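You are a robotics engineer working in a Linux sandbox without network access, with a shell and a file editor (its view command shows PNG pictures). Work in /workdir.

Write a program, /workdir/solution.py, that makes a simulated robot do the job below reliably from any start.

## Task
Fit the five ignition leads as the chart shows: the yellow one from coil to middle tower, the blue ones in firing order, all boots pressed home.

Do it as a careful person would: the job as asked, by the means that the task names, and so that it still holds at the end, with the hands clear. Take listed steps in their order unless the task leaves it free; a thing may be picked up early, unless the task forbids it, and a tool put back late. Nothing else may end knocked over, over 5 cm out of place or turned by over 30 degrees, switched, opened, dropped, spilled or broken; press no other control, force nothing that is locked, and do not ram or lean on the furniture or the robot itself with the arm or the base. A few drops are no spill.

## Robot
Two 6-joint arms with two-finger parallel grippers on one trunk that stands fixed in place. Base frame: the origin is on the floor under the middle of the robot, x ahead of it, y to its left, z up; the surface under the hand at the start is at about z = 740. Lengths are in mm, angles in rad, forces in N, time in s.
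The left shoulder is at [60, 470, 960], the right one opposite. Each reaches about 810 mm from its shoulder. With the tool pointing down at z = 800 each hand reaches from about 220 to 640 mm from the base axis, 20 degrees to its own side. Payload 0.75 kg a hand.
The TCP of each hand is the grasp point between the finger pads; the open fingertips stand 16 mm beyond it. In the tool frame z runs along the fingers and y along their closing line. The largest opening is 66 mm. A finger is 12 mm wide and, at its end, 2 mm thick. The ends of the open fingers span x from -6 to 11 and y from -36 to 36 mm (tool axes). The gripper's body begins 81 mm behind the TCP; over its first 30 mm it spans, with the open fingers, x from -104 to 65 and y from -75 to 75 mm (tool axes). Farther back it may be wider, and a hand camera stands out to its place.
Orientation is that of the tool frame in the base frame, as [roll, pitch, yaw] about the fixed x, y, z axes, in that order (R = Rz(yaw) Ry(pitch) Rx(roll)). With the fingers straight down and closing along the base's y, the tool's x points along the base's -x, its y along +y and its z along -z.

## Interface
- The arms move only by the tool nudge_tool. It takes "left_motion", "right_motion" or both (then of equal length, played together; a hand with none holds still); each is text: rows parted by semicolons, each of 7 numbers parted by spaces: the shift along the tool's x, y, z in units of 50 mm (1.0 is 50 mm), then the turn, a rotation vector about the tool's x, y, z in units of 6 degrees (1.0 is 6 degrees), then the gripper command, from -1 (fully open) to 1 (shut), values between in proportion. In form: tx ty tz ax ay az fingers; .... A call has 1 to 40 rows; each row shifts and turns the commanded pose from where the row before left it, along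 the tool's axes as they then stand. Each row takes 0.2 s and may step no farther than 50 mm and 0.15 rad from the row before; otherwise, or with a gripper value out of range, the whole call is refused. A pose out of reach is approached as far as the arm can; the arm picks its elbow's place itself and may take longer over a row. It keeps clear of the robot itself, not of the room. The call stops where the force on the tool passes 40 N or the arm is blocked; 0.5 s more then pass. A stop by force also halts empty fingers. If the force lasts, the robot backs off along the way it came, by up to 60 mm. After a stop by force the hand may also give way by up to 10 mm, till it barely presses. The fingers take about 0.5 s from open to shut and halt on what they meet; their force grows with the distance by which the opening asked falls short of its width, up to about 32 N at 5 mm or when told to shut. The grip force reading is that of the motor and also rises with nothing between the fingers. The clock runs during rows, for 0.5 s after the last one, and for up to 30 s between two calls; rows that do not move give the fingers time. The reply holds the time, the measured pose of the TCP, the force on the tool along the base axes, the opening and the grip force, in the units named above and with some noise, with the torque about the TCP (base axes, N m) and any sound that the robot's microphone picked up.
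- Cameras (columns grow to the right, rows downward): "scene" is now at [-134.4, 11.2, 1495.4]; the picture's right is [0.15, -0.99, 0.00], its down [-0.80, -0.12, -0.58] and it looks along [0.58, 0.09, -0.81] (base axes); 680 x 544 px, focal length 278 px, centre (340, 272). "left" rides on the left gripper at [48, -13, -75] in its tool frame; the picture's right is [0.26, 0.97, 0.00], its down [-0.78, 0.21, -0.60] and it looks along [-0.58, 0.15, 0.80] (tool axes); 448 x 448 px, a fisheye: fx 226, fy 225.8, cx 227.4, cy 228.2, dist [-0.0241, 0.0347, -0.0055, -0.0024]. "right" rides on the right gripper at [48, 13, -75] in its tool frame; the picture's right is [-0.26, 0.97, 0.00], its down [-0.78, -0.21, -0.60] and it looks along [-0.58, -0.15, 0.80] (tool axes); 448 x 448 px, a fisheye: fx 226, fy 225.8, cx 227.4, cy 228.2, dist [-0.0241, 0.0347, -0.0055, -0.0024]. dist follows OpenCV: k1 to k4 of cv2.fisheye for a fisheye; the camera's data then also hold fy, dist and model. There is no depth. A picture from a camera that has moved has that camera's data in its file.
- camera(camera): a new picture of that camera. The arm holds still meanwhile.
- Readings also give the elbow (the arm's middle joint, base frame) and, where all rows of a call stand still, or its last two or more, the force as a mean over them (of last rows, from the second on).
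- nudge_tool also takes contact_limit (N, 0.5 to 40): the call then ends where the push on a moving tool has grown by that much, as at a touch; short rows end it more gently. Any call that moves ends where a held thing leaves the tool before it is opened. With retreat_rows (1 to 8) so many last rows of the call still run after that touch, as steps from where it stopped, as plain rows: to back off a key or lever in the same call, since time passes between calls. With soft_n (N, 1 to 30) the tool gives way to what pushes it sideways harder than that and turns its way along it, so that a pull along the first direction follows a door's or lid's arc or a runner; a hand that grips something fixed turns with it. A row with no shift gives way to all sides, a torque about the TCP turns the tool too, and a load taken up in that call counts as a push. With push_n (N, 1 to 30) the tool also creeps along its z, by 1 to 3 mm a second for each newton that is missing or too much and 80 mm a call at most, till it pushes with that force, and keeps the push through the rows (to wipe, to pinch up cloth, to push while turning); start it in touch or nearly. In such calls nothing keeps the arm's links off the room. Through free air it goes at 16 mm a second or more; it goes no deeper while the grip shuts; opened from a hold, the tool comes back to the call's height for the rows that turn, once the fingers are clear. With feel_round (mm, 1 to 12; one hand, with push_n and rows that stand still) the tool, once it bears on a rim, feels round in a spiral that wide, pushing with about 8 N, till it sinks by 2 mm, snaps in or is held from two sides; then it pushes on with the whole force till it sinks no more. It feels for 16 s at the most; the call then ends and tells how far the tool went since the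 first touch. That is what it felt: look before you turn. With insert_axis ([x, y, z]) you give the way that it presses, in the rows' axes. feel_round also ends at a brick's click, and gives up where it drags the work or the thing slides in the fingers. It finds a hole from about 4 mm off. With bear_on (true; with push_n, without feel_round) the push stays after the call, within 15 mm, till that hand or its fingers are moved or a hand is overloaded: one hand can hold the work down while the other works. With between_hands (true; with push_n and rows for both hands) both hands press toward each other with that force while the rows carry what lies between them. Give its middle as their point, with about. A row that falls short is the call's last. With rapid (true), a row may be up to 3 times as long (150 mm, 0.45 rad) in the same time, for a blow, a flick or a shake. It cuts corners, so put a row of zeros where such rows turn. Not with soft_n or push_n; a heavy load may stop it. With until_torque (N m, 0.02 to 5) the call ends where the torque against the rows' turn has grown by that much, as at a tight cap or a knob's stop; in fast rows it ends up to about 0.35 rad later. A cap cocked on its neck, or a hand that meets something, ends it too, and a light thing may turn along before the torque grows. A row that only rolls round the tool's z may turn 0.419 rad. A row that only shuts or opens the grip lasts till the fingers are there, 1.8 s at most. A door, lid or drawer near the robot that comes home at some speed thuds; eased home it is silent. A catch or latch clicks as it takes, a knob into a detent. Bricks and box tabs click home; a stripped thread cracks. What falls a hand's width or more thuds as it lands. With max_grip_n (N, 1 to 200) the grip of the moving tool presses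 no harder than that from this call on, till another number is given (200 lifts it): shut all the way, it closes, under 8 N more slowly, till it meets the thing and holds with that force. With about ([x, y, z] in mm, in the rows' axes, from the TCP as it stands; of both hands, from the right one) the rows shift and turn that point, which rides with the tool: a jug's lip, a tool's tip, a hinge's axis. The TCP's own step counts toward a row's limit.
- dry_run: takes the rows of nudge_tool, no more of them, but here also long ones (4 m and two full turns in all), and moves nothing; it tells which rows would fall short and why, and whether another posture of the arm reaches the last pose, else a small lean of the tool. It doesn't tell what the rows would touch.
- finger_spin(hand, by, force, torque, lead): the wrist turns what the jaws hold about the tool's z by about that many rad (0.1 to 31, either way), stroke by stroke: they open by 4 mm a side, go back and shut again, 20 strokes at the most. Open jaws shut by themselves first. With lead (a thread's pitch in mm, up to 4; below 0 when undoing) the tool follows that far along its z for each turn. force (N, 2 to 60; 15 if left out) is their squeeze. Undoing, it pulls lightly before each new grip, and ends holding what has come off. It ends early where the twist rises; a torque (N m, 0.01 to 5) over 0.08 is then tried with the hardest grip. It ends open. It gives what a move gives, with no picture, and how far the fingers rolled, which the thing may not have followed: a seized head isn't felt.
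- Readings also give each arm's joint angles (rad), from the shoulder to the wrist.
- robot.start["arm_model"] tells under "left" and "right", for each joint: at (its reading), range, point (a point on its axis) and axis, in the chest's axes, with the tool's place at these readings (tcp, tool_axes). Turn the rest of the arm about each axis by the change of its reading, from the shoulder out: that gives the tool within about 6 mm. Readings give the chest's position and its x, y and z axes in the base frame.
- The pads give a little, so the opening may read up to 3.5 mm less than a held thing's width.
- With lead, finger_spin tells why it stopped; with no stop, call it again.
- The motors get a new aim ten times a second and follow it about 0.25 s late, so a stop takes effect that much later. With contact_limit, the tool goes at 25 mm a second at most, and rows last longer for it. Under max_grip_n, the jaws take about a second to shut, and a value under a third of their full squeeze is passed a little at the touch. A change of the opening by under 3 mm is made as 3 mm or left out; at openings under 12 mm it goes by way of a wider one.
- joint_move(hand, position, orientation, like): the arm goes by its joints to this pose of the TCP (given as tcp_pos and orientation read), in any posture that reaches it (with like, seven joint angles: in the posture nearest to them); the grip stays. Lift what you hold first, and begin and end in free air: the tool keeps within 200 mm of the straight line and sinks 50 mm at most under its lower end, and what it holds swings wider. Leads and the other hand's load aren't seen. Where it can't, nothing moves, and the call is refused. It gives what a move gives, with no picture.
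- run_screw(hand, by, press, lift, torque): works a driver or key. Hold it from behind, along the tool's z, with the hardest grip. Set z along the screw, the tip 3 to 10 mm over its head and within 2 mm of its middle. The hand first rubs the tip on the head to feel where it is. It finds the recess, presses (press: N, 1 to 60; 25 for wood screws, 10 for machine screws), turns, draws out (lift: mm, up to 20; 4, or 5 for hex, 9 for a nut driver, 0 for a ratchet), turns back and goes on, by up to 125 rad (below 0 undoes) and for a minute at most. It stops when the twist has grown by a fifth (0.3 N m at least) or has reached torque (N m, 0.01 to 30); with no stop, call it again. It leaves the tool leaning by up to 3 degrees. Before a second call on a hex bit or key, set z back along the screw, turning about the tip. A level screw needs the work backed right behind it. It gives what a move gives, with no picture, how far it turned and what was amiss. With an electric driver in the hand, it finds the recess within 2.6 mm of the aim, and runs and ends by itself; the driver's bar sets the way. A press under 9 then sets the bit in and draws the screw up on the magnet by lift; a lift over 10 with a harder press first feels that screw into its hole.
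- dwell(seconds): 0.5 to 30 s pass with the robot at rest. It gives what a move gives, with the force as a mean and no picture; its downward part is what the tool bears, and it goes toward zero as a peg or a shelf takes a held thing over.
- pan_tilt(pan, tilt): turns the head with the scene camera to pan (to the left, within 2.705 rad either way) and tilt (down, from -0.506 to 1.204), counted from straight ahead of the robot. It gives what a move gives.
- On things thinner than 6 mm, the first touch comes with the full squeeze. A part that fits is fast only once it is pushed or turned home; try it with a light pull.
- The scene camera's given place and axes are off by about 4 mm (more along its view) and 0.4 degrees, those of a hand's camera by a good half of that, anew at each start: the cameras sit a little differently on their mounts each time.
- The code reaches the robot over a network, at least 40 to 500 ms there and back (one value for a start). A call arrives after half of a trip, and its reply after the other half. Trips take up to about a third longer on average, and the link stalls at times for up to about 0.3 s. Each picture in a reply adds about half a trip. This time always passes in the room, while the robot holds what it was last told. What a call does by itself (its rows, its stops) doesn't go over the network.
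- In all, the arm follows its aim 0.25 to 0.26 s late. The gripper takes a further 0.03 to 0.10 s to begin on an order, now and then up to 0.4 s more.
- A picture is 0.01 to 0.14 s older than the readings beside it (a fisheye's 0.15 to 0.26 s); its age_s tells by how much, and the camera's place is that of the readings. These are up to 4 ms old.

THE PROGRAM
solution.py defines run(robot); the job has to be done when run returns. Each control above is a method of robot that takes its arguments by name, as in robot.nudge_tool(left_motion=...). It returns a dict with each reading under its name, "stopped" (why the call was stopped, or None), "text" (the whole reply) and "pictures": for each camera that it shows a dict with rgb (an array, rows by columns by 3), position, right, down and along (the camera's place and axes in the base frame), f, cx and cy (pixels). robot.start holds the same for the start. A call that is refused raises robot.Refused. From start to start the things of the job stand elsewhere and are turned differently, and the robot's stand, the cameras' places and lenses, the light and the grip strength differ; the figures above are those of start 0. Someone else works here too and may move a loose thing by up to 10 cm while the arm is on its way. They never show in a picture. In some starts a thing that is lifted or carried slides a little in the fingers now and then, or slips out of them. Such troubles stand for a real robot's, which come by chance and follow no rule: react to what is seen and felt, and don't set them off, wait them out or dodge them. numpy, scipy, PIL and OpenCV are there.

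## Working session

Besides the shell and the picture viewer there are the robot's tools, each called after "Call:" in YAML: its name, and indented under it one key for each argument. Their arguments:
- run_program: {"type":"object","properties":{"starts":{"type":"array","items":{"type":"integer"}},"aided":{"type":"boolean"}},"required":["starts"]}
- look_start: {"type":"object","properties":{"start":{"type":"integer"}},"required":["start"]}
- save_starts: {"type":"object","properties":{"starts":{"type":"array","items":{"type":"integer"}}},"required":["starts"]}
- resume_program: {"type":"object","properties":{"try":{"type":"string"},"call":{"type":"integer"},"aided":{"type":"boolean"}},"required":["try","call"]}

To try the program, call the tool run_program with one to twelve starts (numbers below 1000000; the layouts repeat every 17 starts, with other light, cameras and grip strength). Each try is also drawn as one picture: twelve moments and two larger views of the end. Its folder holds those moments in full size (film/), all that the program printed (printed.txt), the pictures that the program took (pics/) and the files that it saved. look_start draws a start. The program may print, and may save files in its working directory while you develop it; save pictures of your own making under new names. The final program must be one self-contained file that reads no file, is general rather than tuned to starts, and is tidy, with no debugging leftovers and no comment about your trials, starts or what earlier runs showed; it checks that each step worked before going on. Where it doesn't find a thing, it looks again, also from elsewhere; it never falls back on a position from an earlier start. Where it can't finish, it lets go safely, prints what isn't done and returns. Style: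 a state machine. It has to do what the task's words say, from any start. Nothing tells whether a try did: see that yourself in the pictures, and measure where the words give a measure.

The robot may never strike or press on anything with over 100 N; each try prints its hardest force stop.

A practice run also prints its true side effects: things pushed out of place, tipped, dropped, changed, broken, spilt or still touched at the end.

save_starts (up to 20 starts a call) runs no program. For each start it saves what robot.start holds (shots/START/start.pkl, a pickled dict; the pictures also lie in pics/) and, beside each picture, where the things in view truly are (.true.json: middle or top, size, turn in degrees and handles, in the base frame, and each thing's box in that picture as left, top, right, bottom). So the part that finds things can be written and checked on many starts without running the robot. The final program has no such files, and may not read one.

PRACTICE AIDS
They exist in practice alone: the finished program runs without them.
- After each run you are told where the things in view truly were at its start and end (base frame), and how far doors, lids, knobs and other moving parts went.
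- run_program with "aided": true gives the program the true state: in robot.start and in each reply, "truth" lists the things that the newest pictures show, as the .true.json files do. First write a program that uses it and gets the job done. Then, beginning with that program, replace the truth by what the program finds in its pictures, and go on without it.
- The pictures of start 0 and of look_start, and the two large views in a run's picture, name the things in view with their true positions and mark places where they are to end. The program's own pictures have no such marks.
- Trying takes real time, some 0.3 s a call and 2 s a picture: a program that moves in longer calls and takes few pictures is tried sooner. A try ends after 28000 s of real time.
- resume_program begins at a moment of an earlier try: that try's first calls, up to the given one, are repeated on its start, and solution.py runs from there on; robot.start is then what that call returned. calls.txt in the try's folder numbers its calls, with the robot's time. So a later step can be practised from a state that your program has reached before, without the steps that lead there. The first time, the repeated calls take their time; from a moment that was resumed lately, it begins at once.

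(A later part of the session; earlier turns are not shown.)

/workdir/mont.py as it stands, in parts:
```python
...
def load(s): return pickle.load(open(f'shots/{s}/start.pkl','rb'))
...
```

View /workdir/view/m0.png

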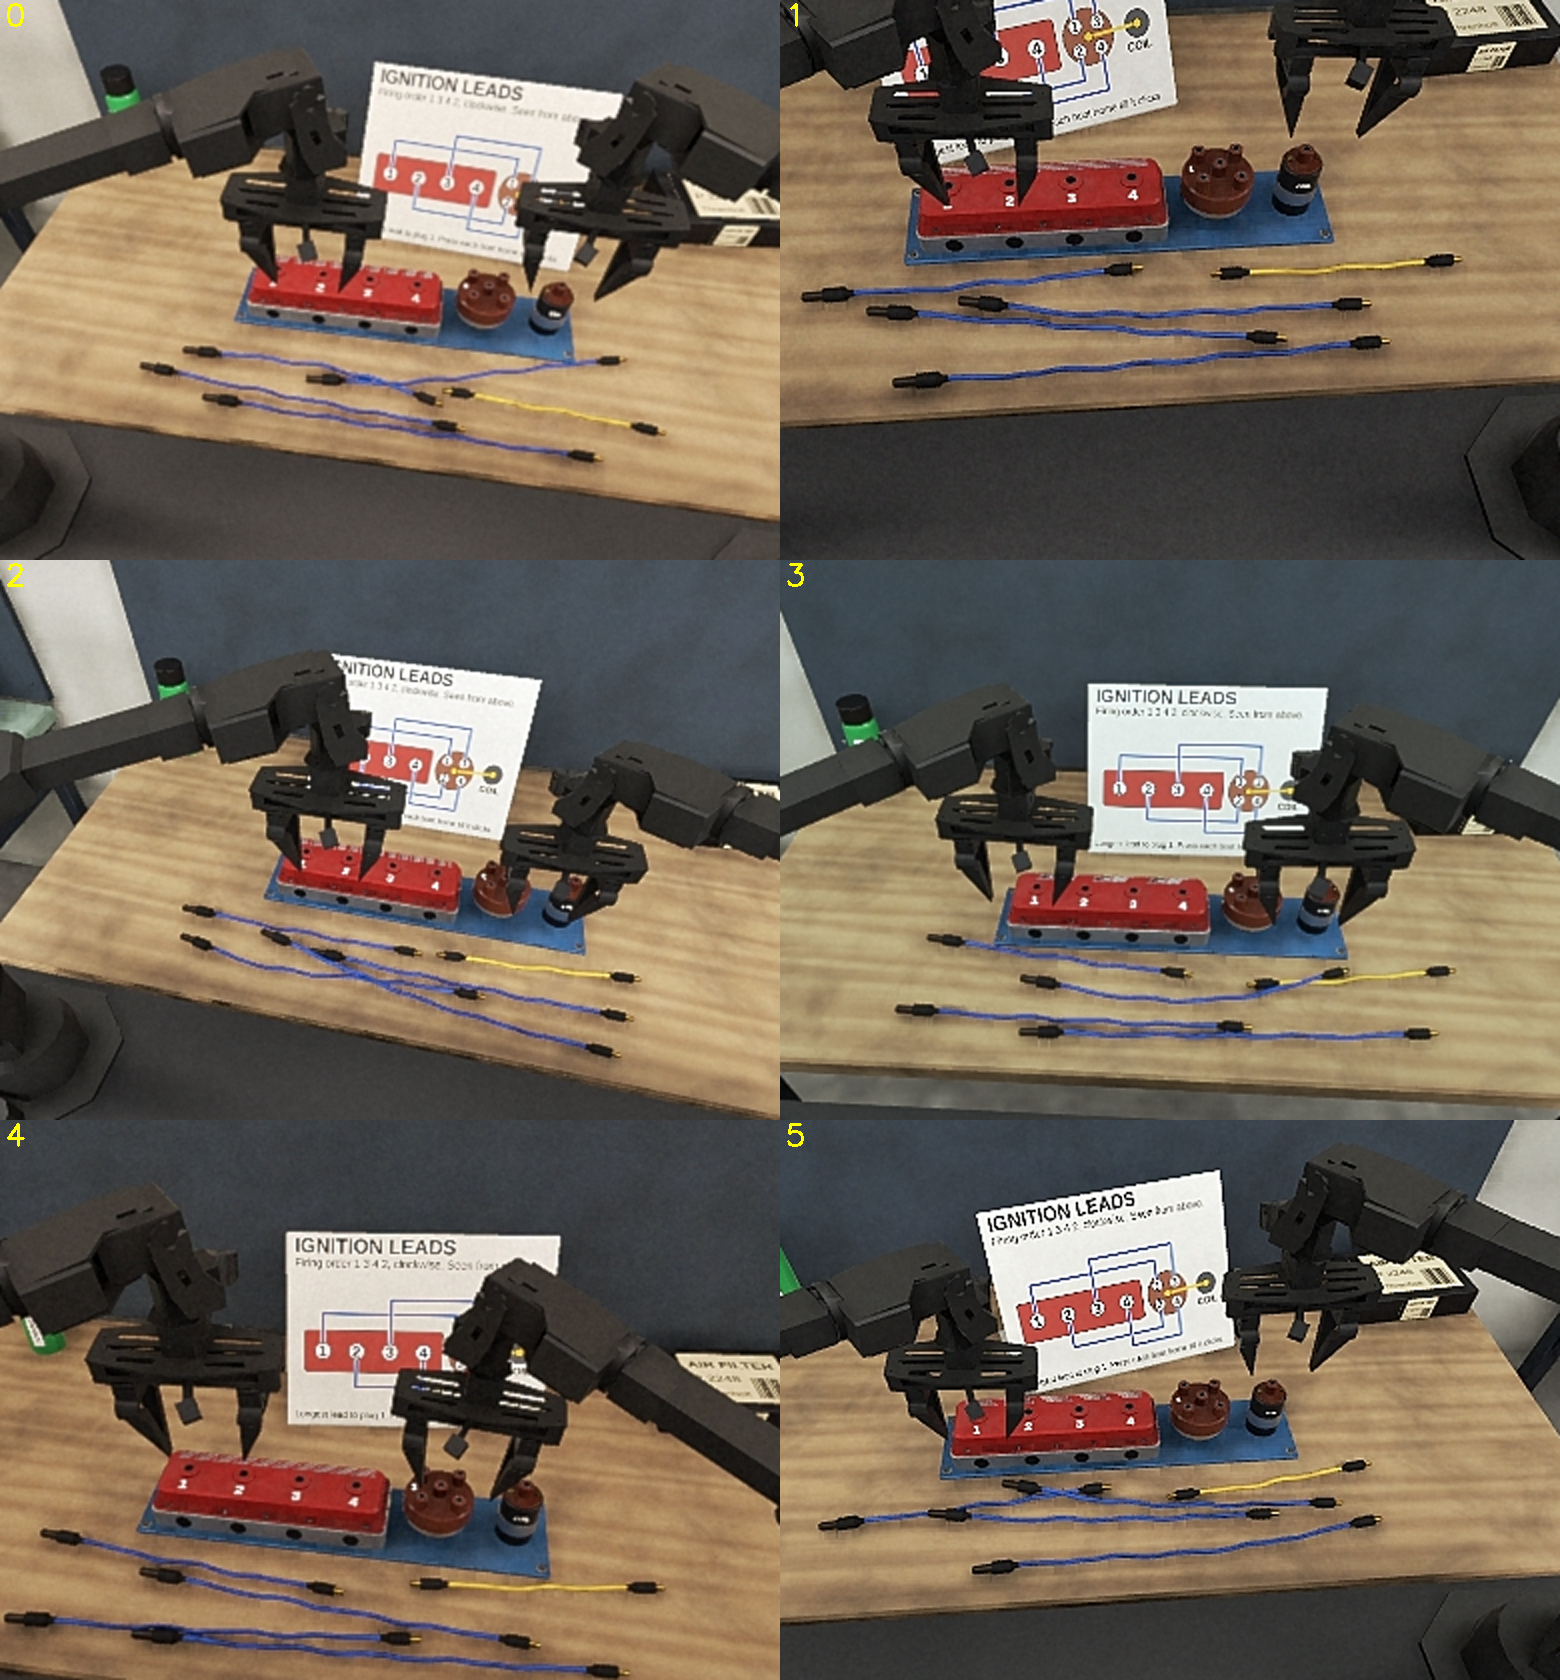

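View /workdir/view/m1.png

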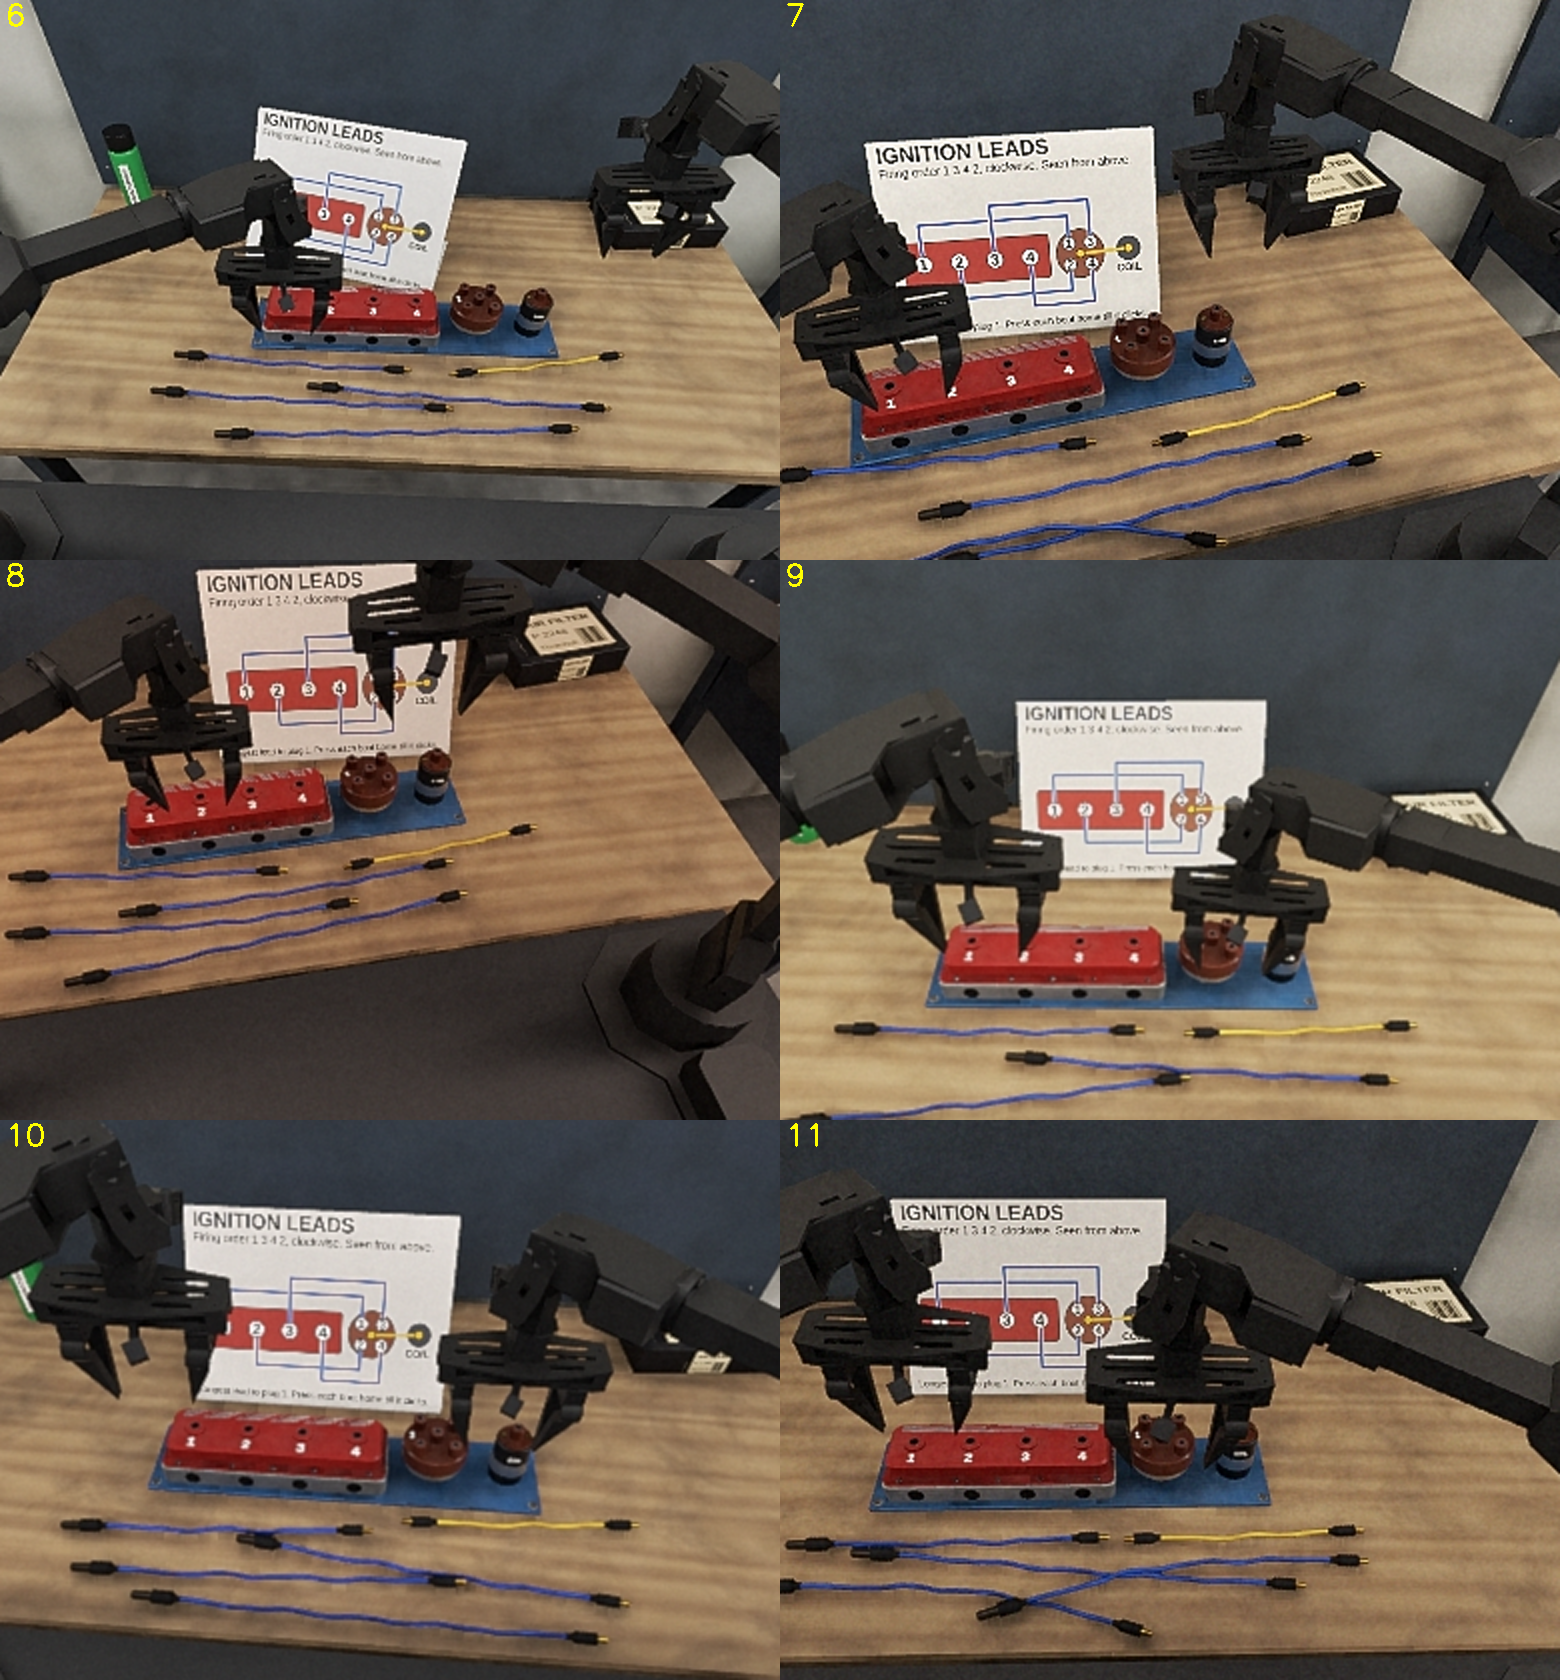

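View /workdir/view/m2.png

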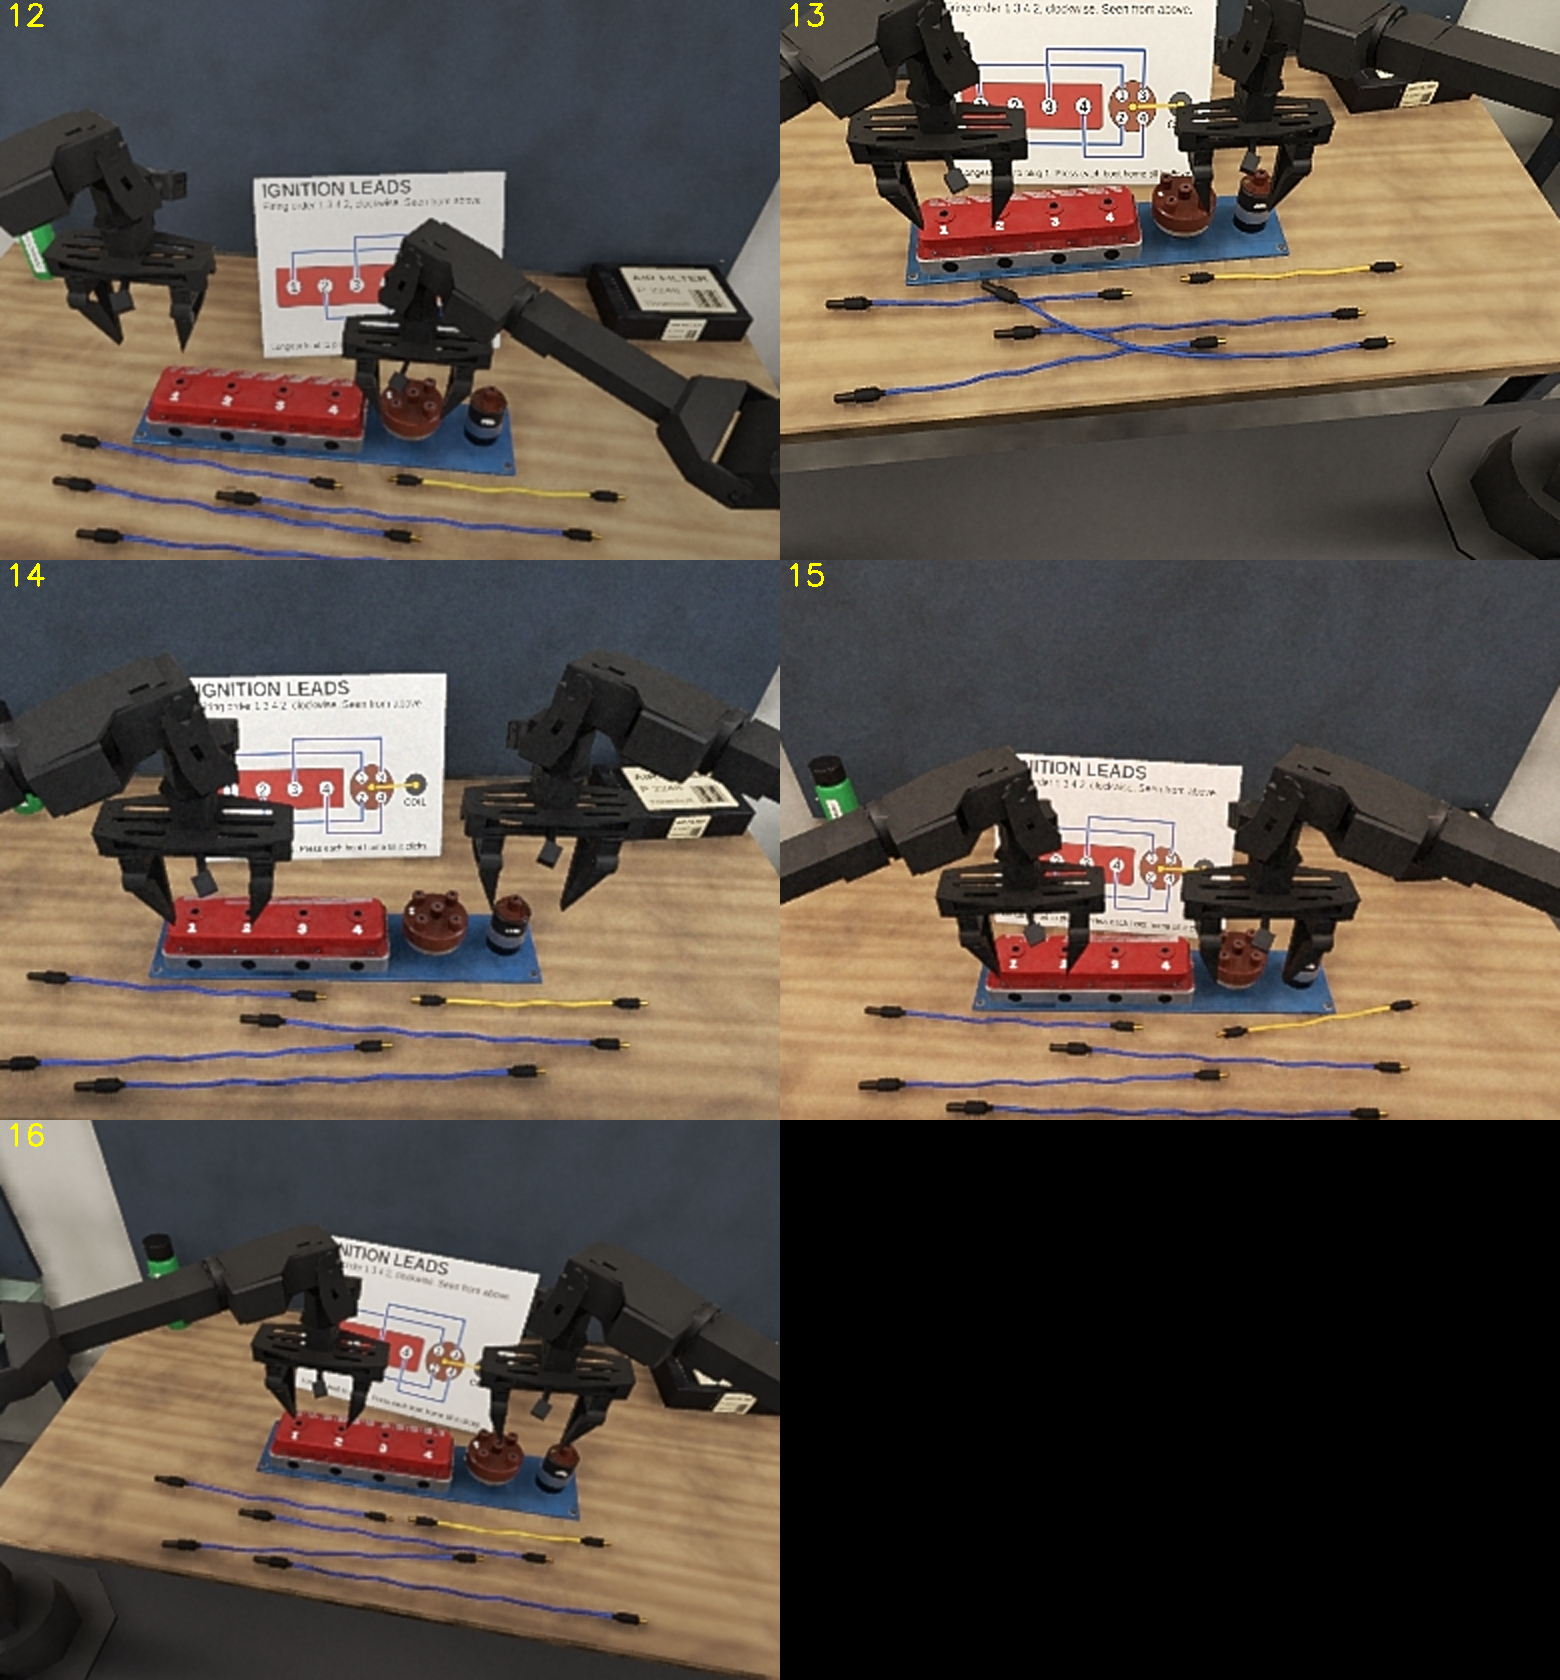

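```bash
cd /workdir; python3 - <<'E'
import json,pickle,numpy as np
for s in range(17):
    d=json.load(open(f'shots/{s}/pics/000_scene.true.json'))
    st=pickle.load(open(f'shots/{s}/start.pkl','rb'))
    p=st['pictures']['scene']
    print('--',s,'cam',p['position'],p['f'],st['head pan, tilt'],'L',st['left_tcp_pos'],'R',st['right_tcp_pos'],st['chest position'], st['pictures']['left']['f'], st['pictures']['left']['cx'])
    line=''
    for t in d['things']:
        if 'lead' in t['name']:
            c=np.array(t['corners']); L=max(np.linalg.norm(a-b) for a in c for b in c)
            line+=f"\n  {t['name'][:4]} {L:.0f}: "
        else:
            line+=f"{t['name'][:1]} {[int(v) for v in t['centre']]} y{t.get('yaw')} t{t.get('tilt')}; "
    print(line[1:])
E
```

```text
-- 0 cam [-134.4   11.2 1495.4] 277.8 [0.154, 0.949] L [268.4, 111.4, 1078.0] R [313.2, -165.9, 1064.3] [0.0, 0.0, 959.8] 226.0 227.4
  blue 500: p [293, 267, 749] y179.0 t90; t [282, -288, 748] y179.0 t90; 
  blue 420: p [335, 387, 749] y176.0 t90; t [301, -87, 748] y176.0 t90; 
  blue 420: p [356, 113, 749] y-174.0 t90; t [468, -348, 748] y-166.0 t90; 
  blue 327: p [380, 327, 749] y-178.0 t90; t [345, -53, 749] y-7.0 t87; 
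  yell 240: t [365, -100, 748] y178.0 t90; t [343, -387, 748] y173.0 t90; 
-- 1 cam [-140.8   -4.3 1487.6] 347.7 [-0.065, 1.061] L [340.7, 96.4, 996.9] R [377.6, -240.0, 1030.8] [-0.1, -0.1, 960.0] 226.0 227.4
  blue 500: p [274, 208, 749] y-178.0 t90; t [292, -347, 748] y-178.0 t90; 
  blue 420: p [376, 251, 749] y173.0 t90; t [308, -220, 748] y172.0 t90; 
  blue 419: p [383, 136, 749] y169.0 t90; t [351, -337, 748] y178.0 t90; 
  blue 330: p [409, 337, 749] y-177.0 t90; t [426, -47, 748] y-177.0 t90; 
  yell 240: t [411, -188, 748] y-180.0 t90; t [413, -476, 748] y-180.0 t90; 
-- 2 cam [-134.    16.5 1497.3] 260.9 [0.223, 0.925] L [265.7, 117.0, 1077.6] R [323.7, -144.0, 997.7] [0.0, 0.0, 960.0] 226.0 227.4
  blue 498: p [371, 242, 750] y145.0 t83; t [277, -303, 748] y175.0 t90; 
  blue 419: p [332, 375, 749] y169.0 t90; t [331, -98, 748] y180.0 t90; 
  blue 420: p [356, 145, 749] y176.0 t89; t [344, -330, 748] y179.0 t90; 
  blue 330: p [398, 397, 749] y179.0 t90; t [394, 12, 748] y179.0 t90; 
  yell 241: t [400, -62, 748] y-176.0 t90; t [421, -350, 748] y-176.0 t90; 
-- 3 cam [-127.     4.1 1504.7] 298.4 [0.051, 0.827] L [331.2, 125.8, 1047.8] R [310.7, -170.3, 1053.0] [-0.0, -0.0, 959.9] 226.0 227.4
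  blue 500: p [340, 140, 749] y-177.0 t90; t [366, -414, 748] y-176.0 t90; 
  blue 420: p [369, 333, 749] y180.0 t90; t [365, -142, 748] y180.0 t90; 
  blue 413: p [431, 155, 749] y171.0 t90; t [472, -310, 749] y-165.0 t87; 
  blue 330: p [509, 323, 749] y173.0 t90; t [461, -59, 748] y173.0 t90; 
  yell 240: t [446, -193, 748] y-171.0 t91; t [486, -478, 748] y-172.0 t90; 
-- 4 cam [-126.9   11.7 1506. ] 344.9 [0.145, 0.812] L [294.3, 197.8, 1097.9] R [352.4, -39.9, 1027.3] [-0.0, -0.0, 959.9] 226.0 227.4
  blue 500: p [293, 306, 749] y-177.0 t90; t [323, -248, 748] y-177.0 t90; 
  blue 420: p [294, 477, 749] y-175.0 t90; t [333, 3, 748] y-175.0 t90; 
  blue 420: p [384, 329, 749] y176.0 t90; t [350, -144, 748] y176.0 t90; 
  blue 329: p [429, 492, 749] y175.0 t90; t [394, 109, 748] y175.0 t90; 
  yell 241: t [422, -28, 748] y-173.0 t90; t [457, -314, 748] y-173.0 t90; 
-- 5 cam [-133.    -5.4 1496.4] 294.1 [-0.073, 0.937] L [330.2, 127.9, 997.6] R [355.3, -221.7, 1055.6] [0.0, 0.1, 960.2] 226.0 227.4
  blue 499: p [286, 145, 749] y-176.0 t90; t [326, -408, 748] y-171.0 t90; 
  blue 420: p [382, 219, 751] y176.0 t92; t [350, -255, 748] y178.0 t90; 
  blue 419: p [429, 111, 750] y153.0 t86; t [364, -357, 748] y176.0 t90; 
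  blue 330: p [378, 380, 749] y-174.0 t90; t [417, -3, 748] y-174.0 t91; 
  yell 240: t [395, -141, 748] y-174.0 t90; t [432, -426, 748] y-172.0 t90; 
-- 6 cam [-130.6    3.  1499.3] 257.8 [0.04, 0.897] L [342.3, 91.2, 996.8] R [439.1, -360.1, 1063.6] [-0.1, 0.1, 959.7] 226.0 227.4
  blue 500: p [314, 194, 749] y-177.0 t90; t [348, -360, 748] y-177.0 t90; 
  blue 420: p [395, 323, 749] y178.0 t90; t [381, -152, 748] y178.0 t90; 
  blue 420: p [416, 48, 749] y177.0 t90; t [394, -427, 748] y177.0 t90; 
  blue 330: p [479, 303, 749] y178.0 t90; t [463, -82, 748] y178.0 t90; 
  yell 240: t [460, -204, 748] y-169.0 t90; t [512, -487, 748] y-170.0 t90; 
-- 7 cam [-129.4  -20.  1504.6] 334.3 [-0.253, 0.829] L [347.9, 67.4, 995.3] R [418.9, -295.2, 1058.4] [0.1, -0.1, 960.2] 226.0 227.4
  blue 500: p [283, 76, 749] y-179.0 t90; t [295, -479, 748] y-179.0 t90; 
  blue 411: p [286, 233, 749] y-173.0 t90; t [235, -229, 748] y153.0 t88; 
  blue 420: p [356, 77, 749] y179.0 t90; t [347, -397, 748] y176.0 t90; 
  blue 330: p [462, 275, 749] y173.0 t90; t [417, -108, 748] y173.0 t90; 
  yell 240: t [392, -233, 748] y-176.0 t90; t [412, -520, 748] y-176.0 t90; w [747, -96, 873] y-98.0 t0; 
-- 8 cam [-139.9  -11.8 1489.3] 284.4 [-0.173, 1.035] L [347.8, 68.6, 997.0] R [304.4, -181.1, 1127.7] [-0.1, 0.1, 960.1] 226.0 227.4
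  blue 500: p [265, 281, 749] y-175.0 t90; t [314, -272, 748] y-175.0 t90; 
  blue 420: p [356, 373, 749] y175.0 t90; t [330, -101, 748] y-178.0 t90; 
  blue 420: p [368, 207, 749] y-180.0 t90; t [379, -267, 748] y-177.0 t90; 
  blue 330: p [464, 382, 749] y172.0 t90; t [411, 0, 748] y172.0 t90; 
  yell 240: t [400, -140, 748] y-175.0 t90; t [424, -427, 748] y-175.0 t90; 
-- 9 cam [-1.2480e+02  6.0000e-01  1.5078e+03] 323.4 [0.009, 0.789] L [260.8, 128.1, 1099.5] R [333.6, -119.4, 997.6] [-0.3, 0.0, 960.0] 226.0 227.4
  blue 500: p [259, 297, 749] y-180.0 t90; t [260, -258, 748] y-180.0 t90; 
  blue 420: p [269, 405, 749] y-172.0 t90; t [335, -65, 748] y-172.0 t90; 
  blue 420: p [366, 130, 749] y176.0 t90; t [336, -344, 748] y176.0 t90; 
  blue 330: p [413, 380, 749] y-180.0 t90; t [415, -5, 748] y-180.0 t90; 
  yell 240: t [411, -112, 748] y-177.0 t90; t [425, -399, 748] y-177.0 t90; 
-- 10 cam [-129.7    6.6 1500.9] 323.4 [0.086, 0.876] L [288.1, 207.2, 1113.8] R [333.6, -118.7, 1032.8] [-0.2, 0.0, 960.2] 226.0 227.4
  blue 500: p [276, 282, 749] y179.0 t90; t [262, -273, 748] y179.0 t90; 
  blue 420: p [312, 376, 749] y-178.0 t90; t [330, -99, 748] y-178.0 t90; 
  blue 420: p [372, 161, 749] y173.0 t90; t [318, -311, 748] y173.0 t90; 
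  blue 331: p [381, 414, 749] y-177.0 t90; t [404, 30, 748] y-177.0 t90; 
  yell 240: t [426, -62, 748] y-176.0 t90; t [444, -350, 748] y-176.0 t90; 
-- 11 cam [-129.4   -1.7 1500.9] 327.5 [-0.021, 0.876] L [307.9, 175.9, 1077.8] R [282.3, -65.4, 1062.2] [0.1, 0.1, 960.1] 226.0 227.4
  blue 500: p [379, 317, 749] y177.0 t90; t [322, -235, 748] y174.0 t90; 
  blue 417: p [330, 437, 749] y-179.0 t90; t [261, -29, 748] y161.0 t90; 
  blue 416: p [291, 137, 750] y-168.0 t87; t [357, -329, 748] y177.0 t90; 
  blue 330: p [396, 410, 749] y-179.0 t90; t [402, 25, 748] y-179.0 t90; 
  yell 240: t [399, -48, 748] y-178.0 t90; t [407, -336, 748] y-178.0 t90; 
-- 12 cam [-124.3    8.9 1510. ] 316.1 [0.108, 0.763] L [332.9, 254.1, 1088.4] R [353.3, -19.6, 994.9] [0.0, 0.0, 960.0] 226.0 227.4
  blue 500: p [292, 378, 749] y-179.0 t90; t [299, -177, 748] y-179.0 t90; 
  blue 420: p [370, 447, 749] y176.0 t90; t [336, -27, 748] y176.0 t90; 
  blue 420: p [372, 207, 749] y179.0 t90; t [364, -268, 748] y179.0 t90; 
  blue 330: p [447, 469, 749] y174.0 t90; t [410, 85, 748] y175.0 t90; 
  yell 240: t [429, -27, 748] y-179.0 t90; t [432, -315, 748] y-179.0 t90; 
-- 13 cam [-137.1   -7.4 1491.7] 320.7 [-0.105, 1.0] L [340.1, 100.2, 1035.1] R [373.7, -187.2, 997.1] [-0.1, 0.1, 960.0] 226.0 227.4
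  blue 486: p [468, 102, 756] y-33.0 t89; t [330, -418, 748] y-180.0 t90; 
  blue 420: p [319, 289, 749] y-177.0 t90; t [356, -184, 748] y180.0 t90; 
  blue 420: p [399, 81, 749] y179.0 t90; t [384, -394, 748] y178.0 t90; 
  blue 329: p [476, 321, 749] y177.0 t90; t [455, -63, 748] y177.0 t90; 
  yell 240: t [472, -189, 748] y178.0 t90; t [464, -477, 748] y178.0 t90; 
-- 14 cam [-1.2660e+02  1.5000e+00  1.5051e+03] 319.9 [0.019, 0.824] L [263.9, 121.6, 1096.0] R [313.0, -166.5, 1072.1] [0.1, -0.1, 960.1] 226.0 227.4
  blue 500: p [277, 316, 749] y-177.0 t90; t [308, -238, 748] y-177.0 t90; 
  blue 420: p [306, 437, 749] y-176.0 t90; t [342, -37, 748] y-176.0 t90; 
  blue 420: p [381, 116, 749] y176.0 t90; t [351, -358, 748] y176.0 t90; 
  blue 330: p [451, 439, 749] y176.0 t90; t [424, 55, 748] y176.0 t90; 
  yell 240: t [419, -118, 748] y-180.0 t90; t [419, -406, 748] y-180.0 t90; 
-- 15 cam [-1.2410e+02  1.3000e+00  1.5095e+03] 297.9 [0.016, 0.77] L [275.9, 89.9, 1069.7] R [263.0, -122.6, 1078.0] [-0.1, 0.1, 959.9] 226.0 227.4
  blue 500: p [284, 214, 749] y180.0 t90; t [283, -341, 748] y180.0 t90; 
  blue 420: p [318, 346, 749] y-177.0 t90; t [341, -128, 748] y-177.0 t90; 
  blue 421: p [383, 80, 749] y177.0 t90; t [357, -395, 748] y177.0 t90; 
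  blue 330: p [448, 380, 749] y177.0 t90; t [425, -4, 748] y177.0 t90; 
  yell 241: t [416, -168, 748] y-169.0 t90; t [473, -450, 748] y-169.0 t90; 
-- 16 cam [-132.    15.3 1499.4] 262.1 [0.202, 0.895] L [328.9, 132.4, 1048.3] R [333.3, -120.0, 1051.5] [-0.1, -0.0, 960.2] 226.0 227.4
  blue 500: p [272, 209, 749] y-179.0 t90; t [282, -346, 748] y-179.0 t90; 
  blue 420: p [274, 368, 749] y-172.0 t90; t [341, -103, 748] y-172.0 t90; 
  blue 420: p [357, 261, 749] y-179.0 t90; t [363, -214, 748] y-179.0 t90; 
  blue 330: p [399, 438, 749] y179.0 t90; t [394, 53, 748] y179.0 t90; 
  yell 240: t [400, -22, 748] y-177.0 t90; t [413, -310, 748] y-177.0 t90; 
```

```bash
cd /workdir; python3 - <<'E'
import pickle, cv2, numpy as np, sys
def load(s): return pickle.load(open(f'shots/{s}/start.pkl','rb'))
ims=[]
for s in (1,4):
    for c in ('left','right'):
        im=load(s)['pictures'][c]['rgb']
        ims.append(cv2.resize(im,None,fx=1.7,fy=1.7,interpolation=cv2.INTER_CUBIC))
m=np.vstack([np.hstack(ims[i:i+2]) for i in (0,2)])
cv2.imwrite('view/h.png',m[...,::-1])
E
```

```text
(no output)
```

View /workdir/view/h.png

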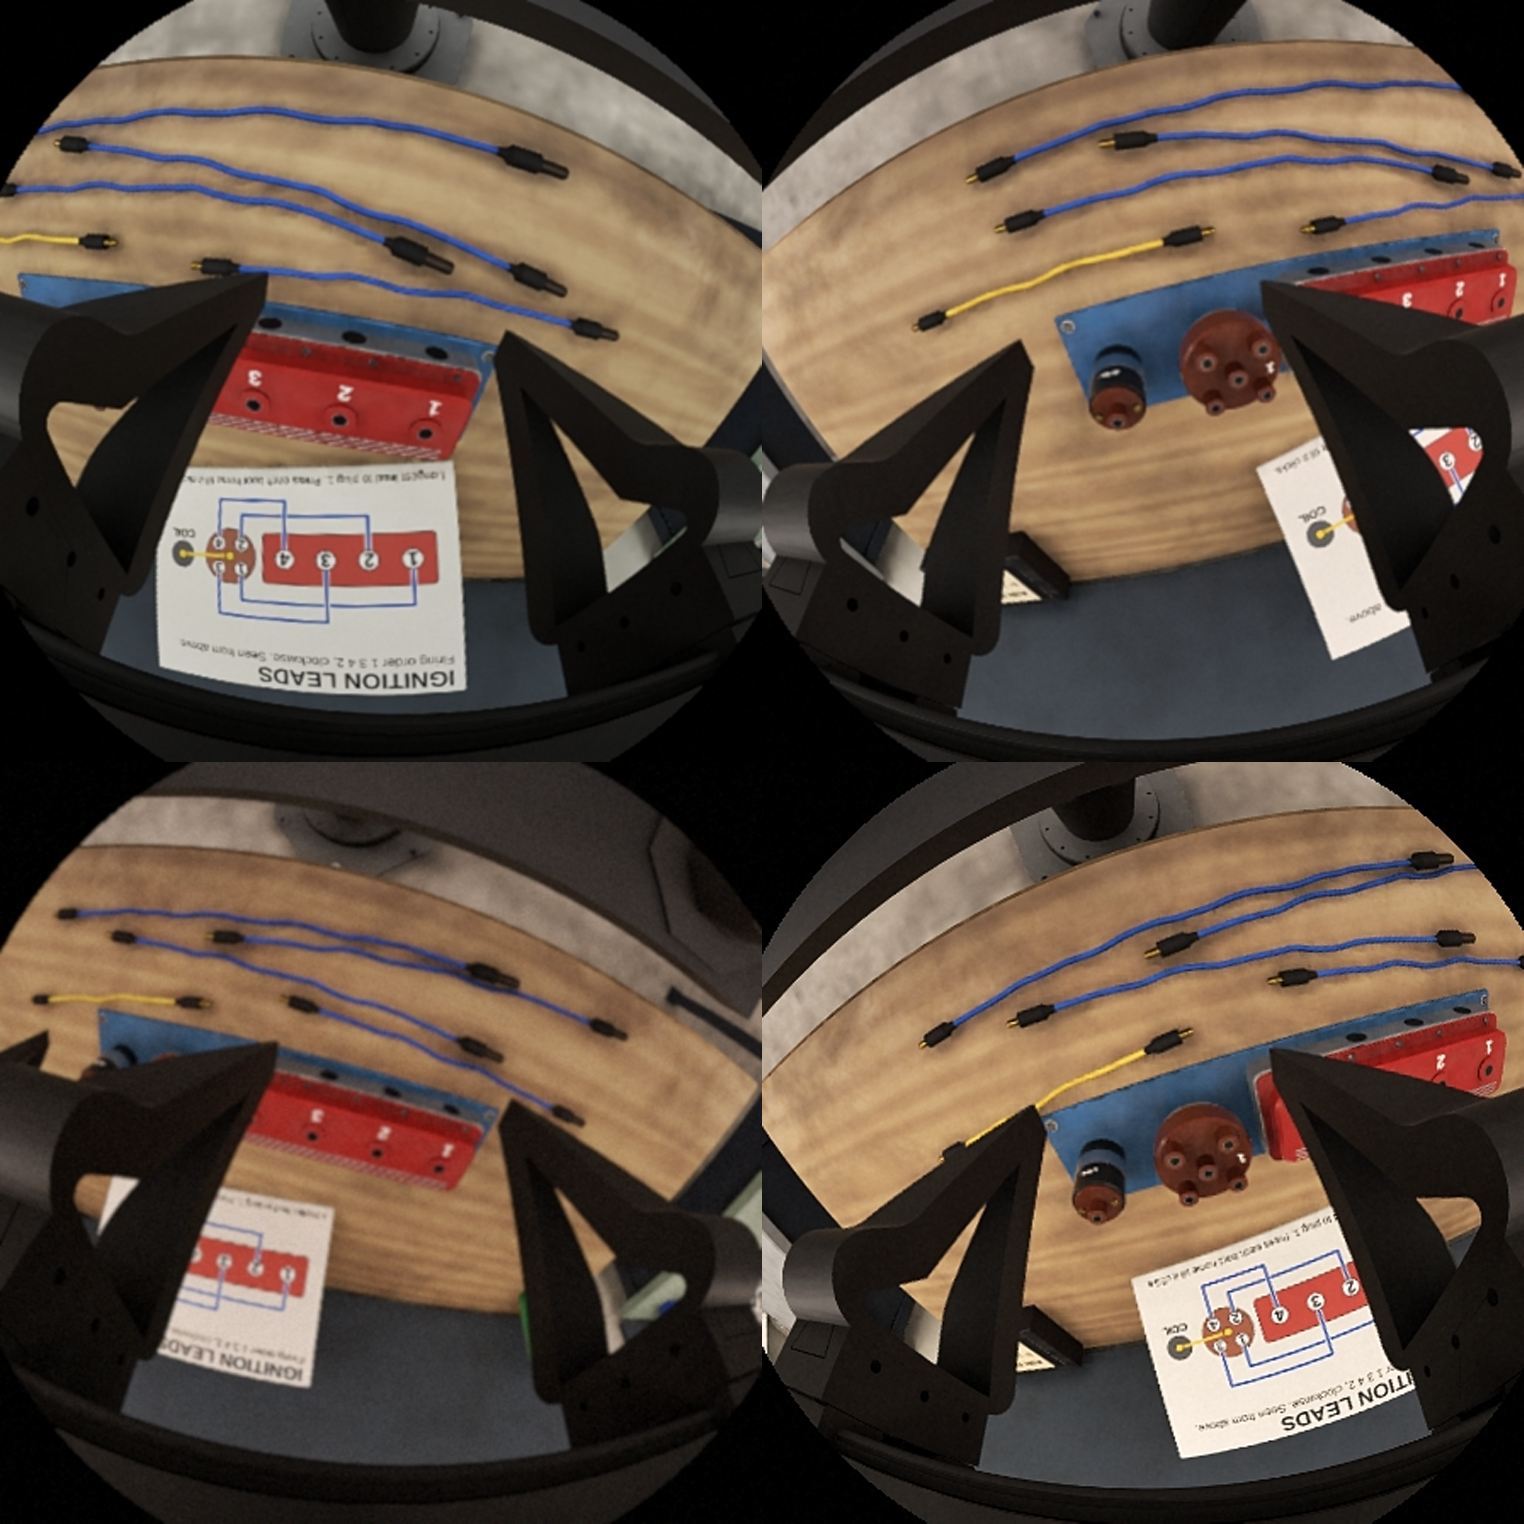

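```bash
cd /workdir
cat > geo.py <<'E'
import numpy as np, cv2, pickle
from scipy.spatial.transform import Rotation as Rot
def load(s): return pickle.load(open(f'/workdir/shots/{s}/start.pkl','rb'))
def camR(p): 
    R=np.array([p['right'],p['down'],p['along']],float).T
    u,_,v=np.linalg.svd(R); return u@v
def rays_cam(p,uv):
    uv=np.atleast_2d(np.asarray(uv,float))
    x=(uv[:,0]-p['cx'])/p['f']; y=(uv[:,1]-p['cy'])/p.get('fy',p['f'])
    if p.get('model')=='fisheye':
        rd=np.hypot(x,y)+1e-12; th=rd.copy(); k=p['dist']
        for _ in range(8):
            t2=th*th
            f=th*(1+t2*(k[0]+t2*(k[1]+t2*(k[2]+t2*k[3]))))-rd
            df=1+t2*(3*k[0]+t2*(5*k[1]+t2*(7*k[2]+t2*9*k[3])))
            th-=f/df
        return np.stack([np.sin(th)*x/rd,np.sin(th)*y/rd,np.cos(th)],1)
    d=np.stack([x,y,np.ones_like(x)],1); return d/np.linalg.norm(d,axis=1,keepdims=True)
def proj_cam(p,P):
    P=np.atleast_2d(P)
    if p.get('model')=='fisheye':
        r=np.hypot(P[...,0],P[...,1])+1e-12; th=np.arctan2(r,P[...,2]); t2=th*th; k=p['dist']
        s=th*(1+t2*(k[0]+t2*(k[1]+t2*(k[2]+t2*k[3]))))/r
    else: s=1/P[...,2]
    return np.stack([p['cx']+p['f']*s*P[...,0],p['cy']+p.get('fy',p['f'])*s*P[...,1]],-1)
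def proj(p,P): return proj_cam(p,(np.asarray(P,float)-p['position'])@camR(p))
def onz(p,uv,z):
    d=rays_cam(p,uv)@camR(p).T; o=np.asarray(p['position'],float)
    return o+d*((z-o[2])/d[:,2])[:,None]
def ortho(p,z,x0,x1,y0,y1,s):
    X,Y=np.meshgrid(np.arange(x1,x0,-s),np.arange(y1,y0,-s),indexing='ij')
    uv=proj(p,np.stack([X,Y,np.full_like(X,z)],-1).astype(float)).astype(np.float32)
    return cv2.remap(p['rgb'],uv[...,0],uv[...,1],cv2.INTER_CUBIC)
E
python3 - <<'E'
from geo import *
ims=[]
for s in (1,4,7,14):
    p=load(s)['pictures']['scene']
    im=ortho(p,745.,200,750,-550,550,1.4)
    for x in range(200,750,100): cv2.putText(im,str(x),(0,int((750-x)/1.4)),0,.4,(255,255,0),1); cv2.line(im,(0,int((750-x)/1.4)),(800,int((750-x)/1.4)),(255,255,0),1)
    for y in range(-500,550,100): cv2.putText(im,str(y),(int((550-y)/1.4),12),0,.4,(255,255,0),1); cv2.line(im,(int((550-y)/1.4),0),(int((550-y)/1.4),800),(255,255,0),1)
    ims.append(im)
cv2.imwrite('view/a.png',np.vstack([np.hstack(ims[:2]),np.hstack(ims[2:])])[...,::-1])
E
```

```text
(no output)
```

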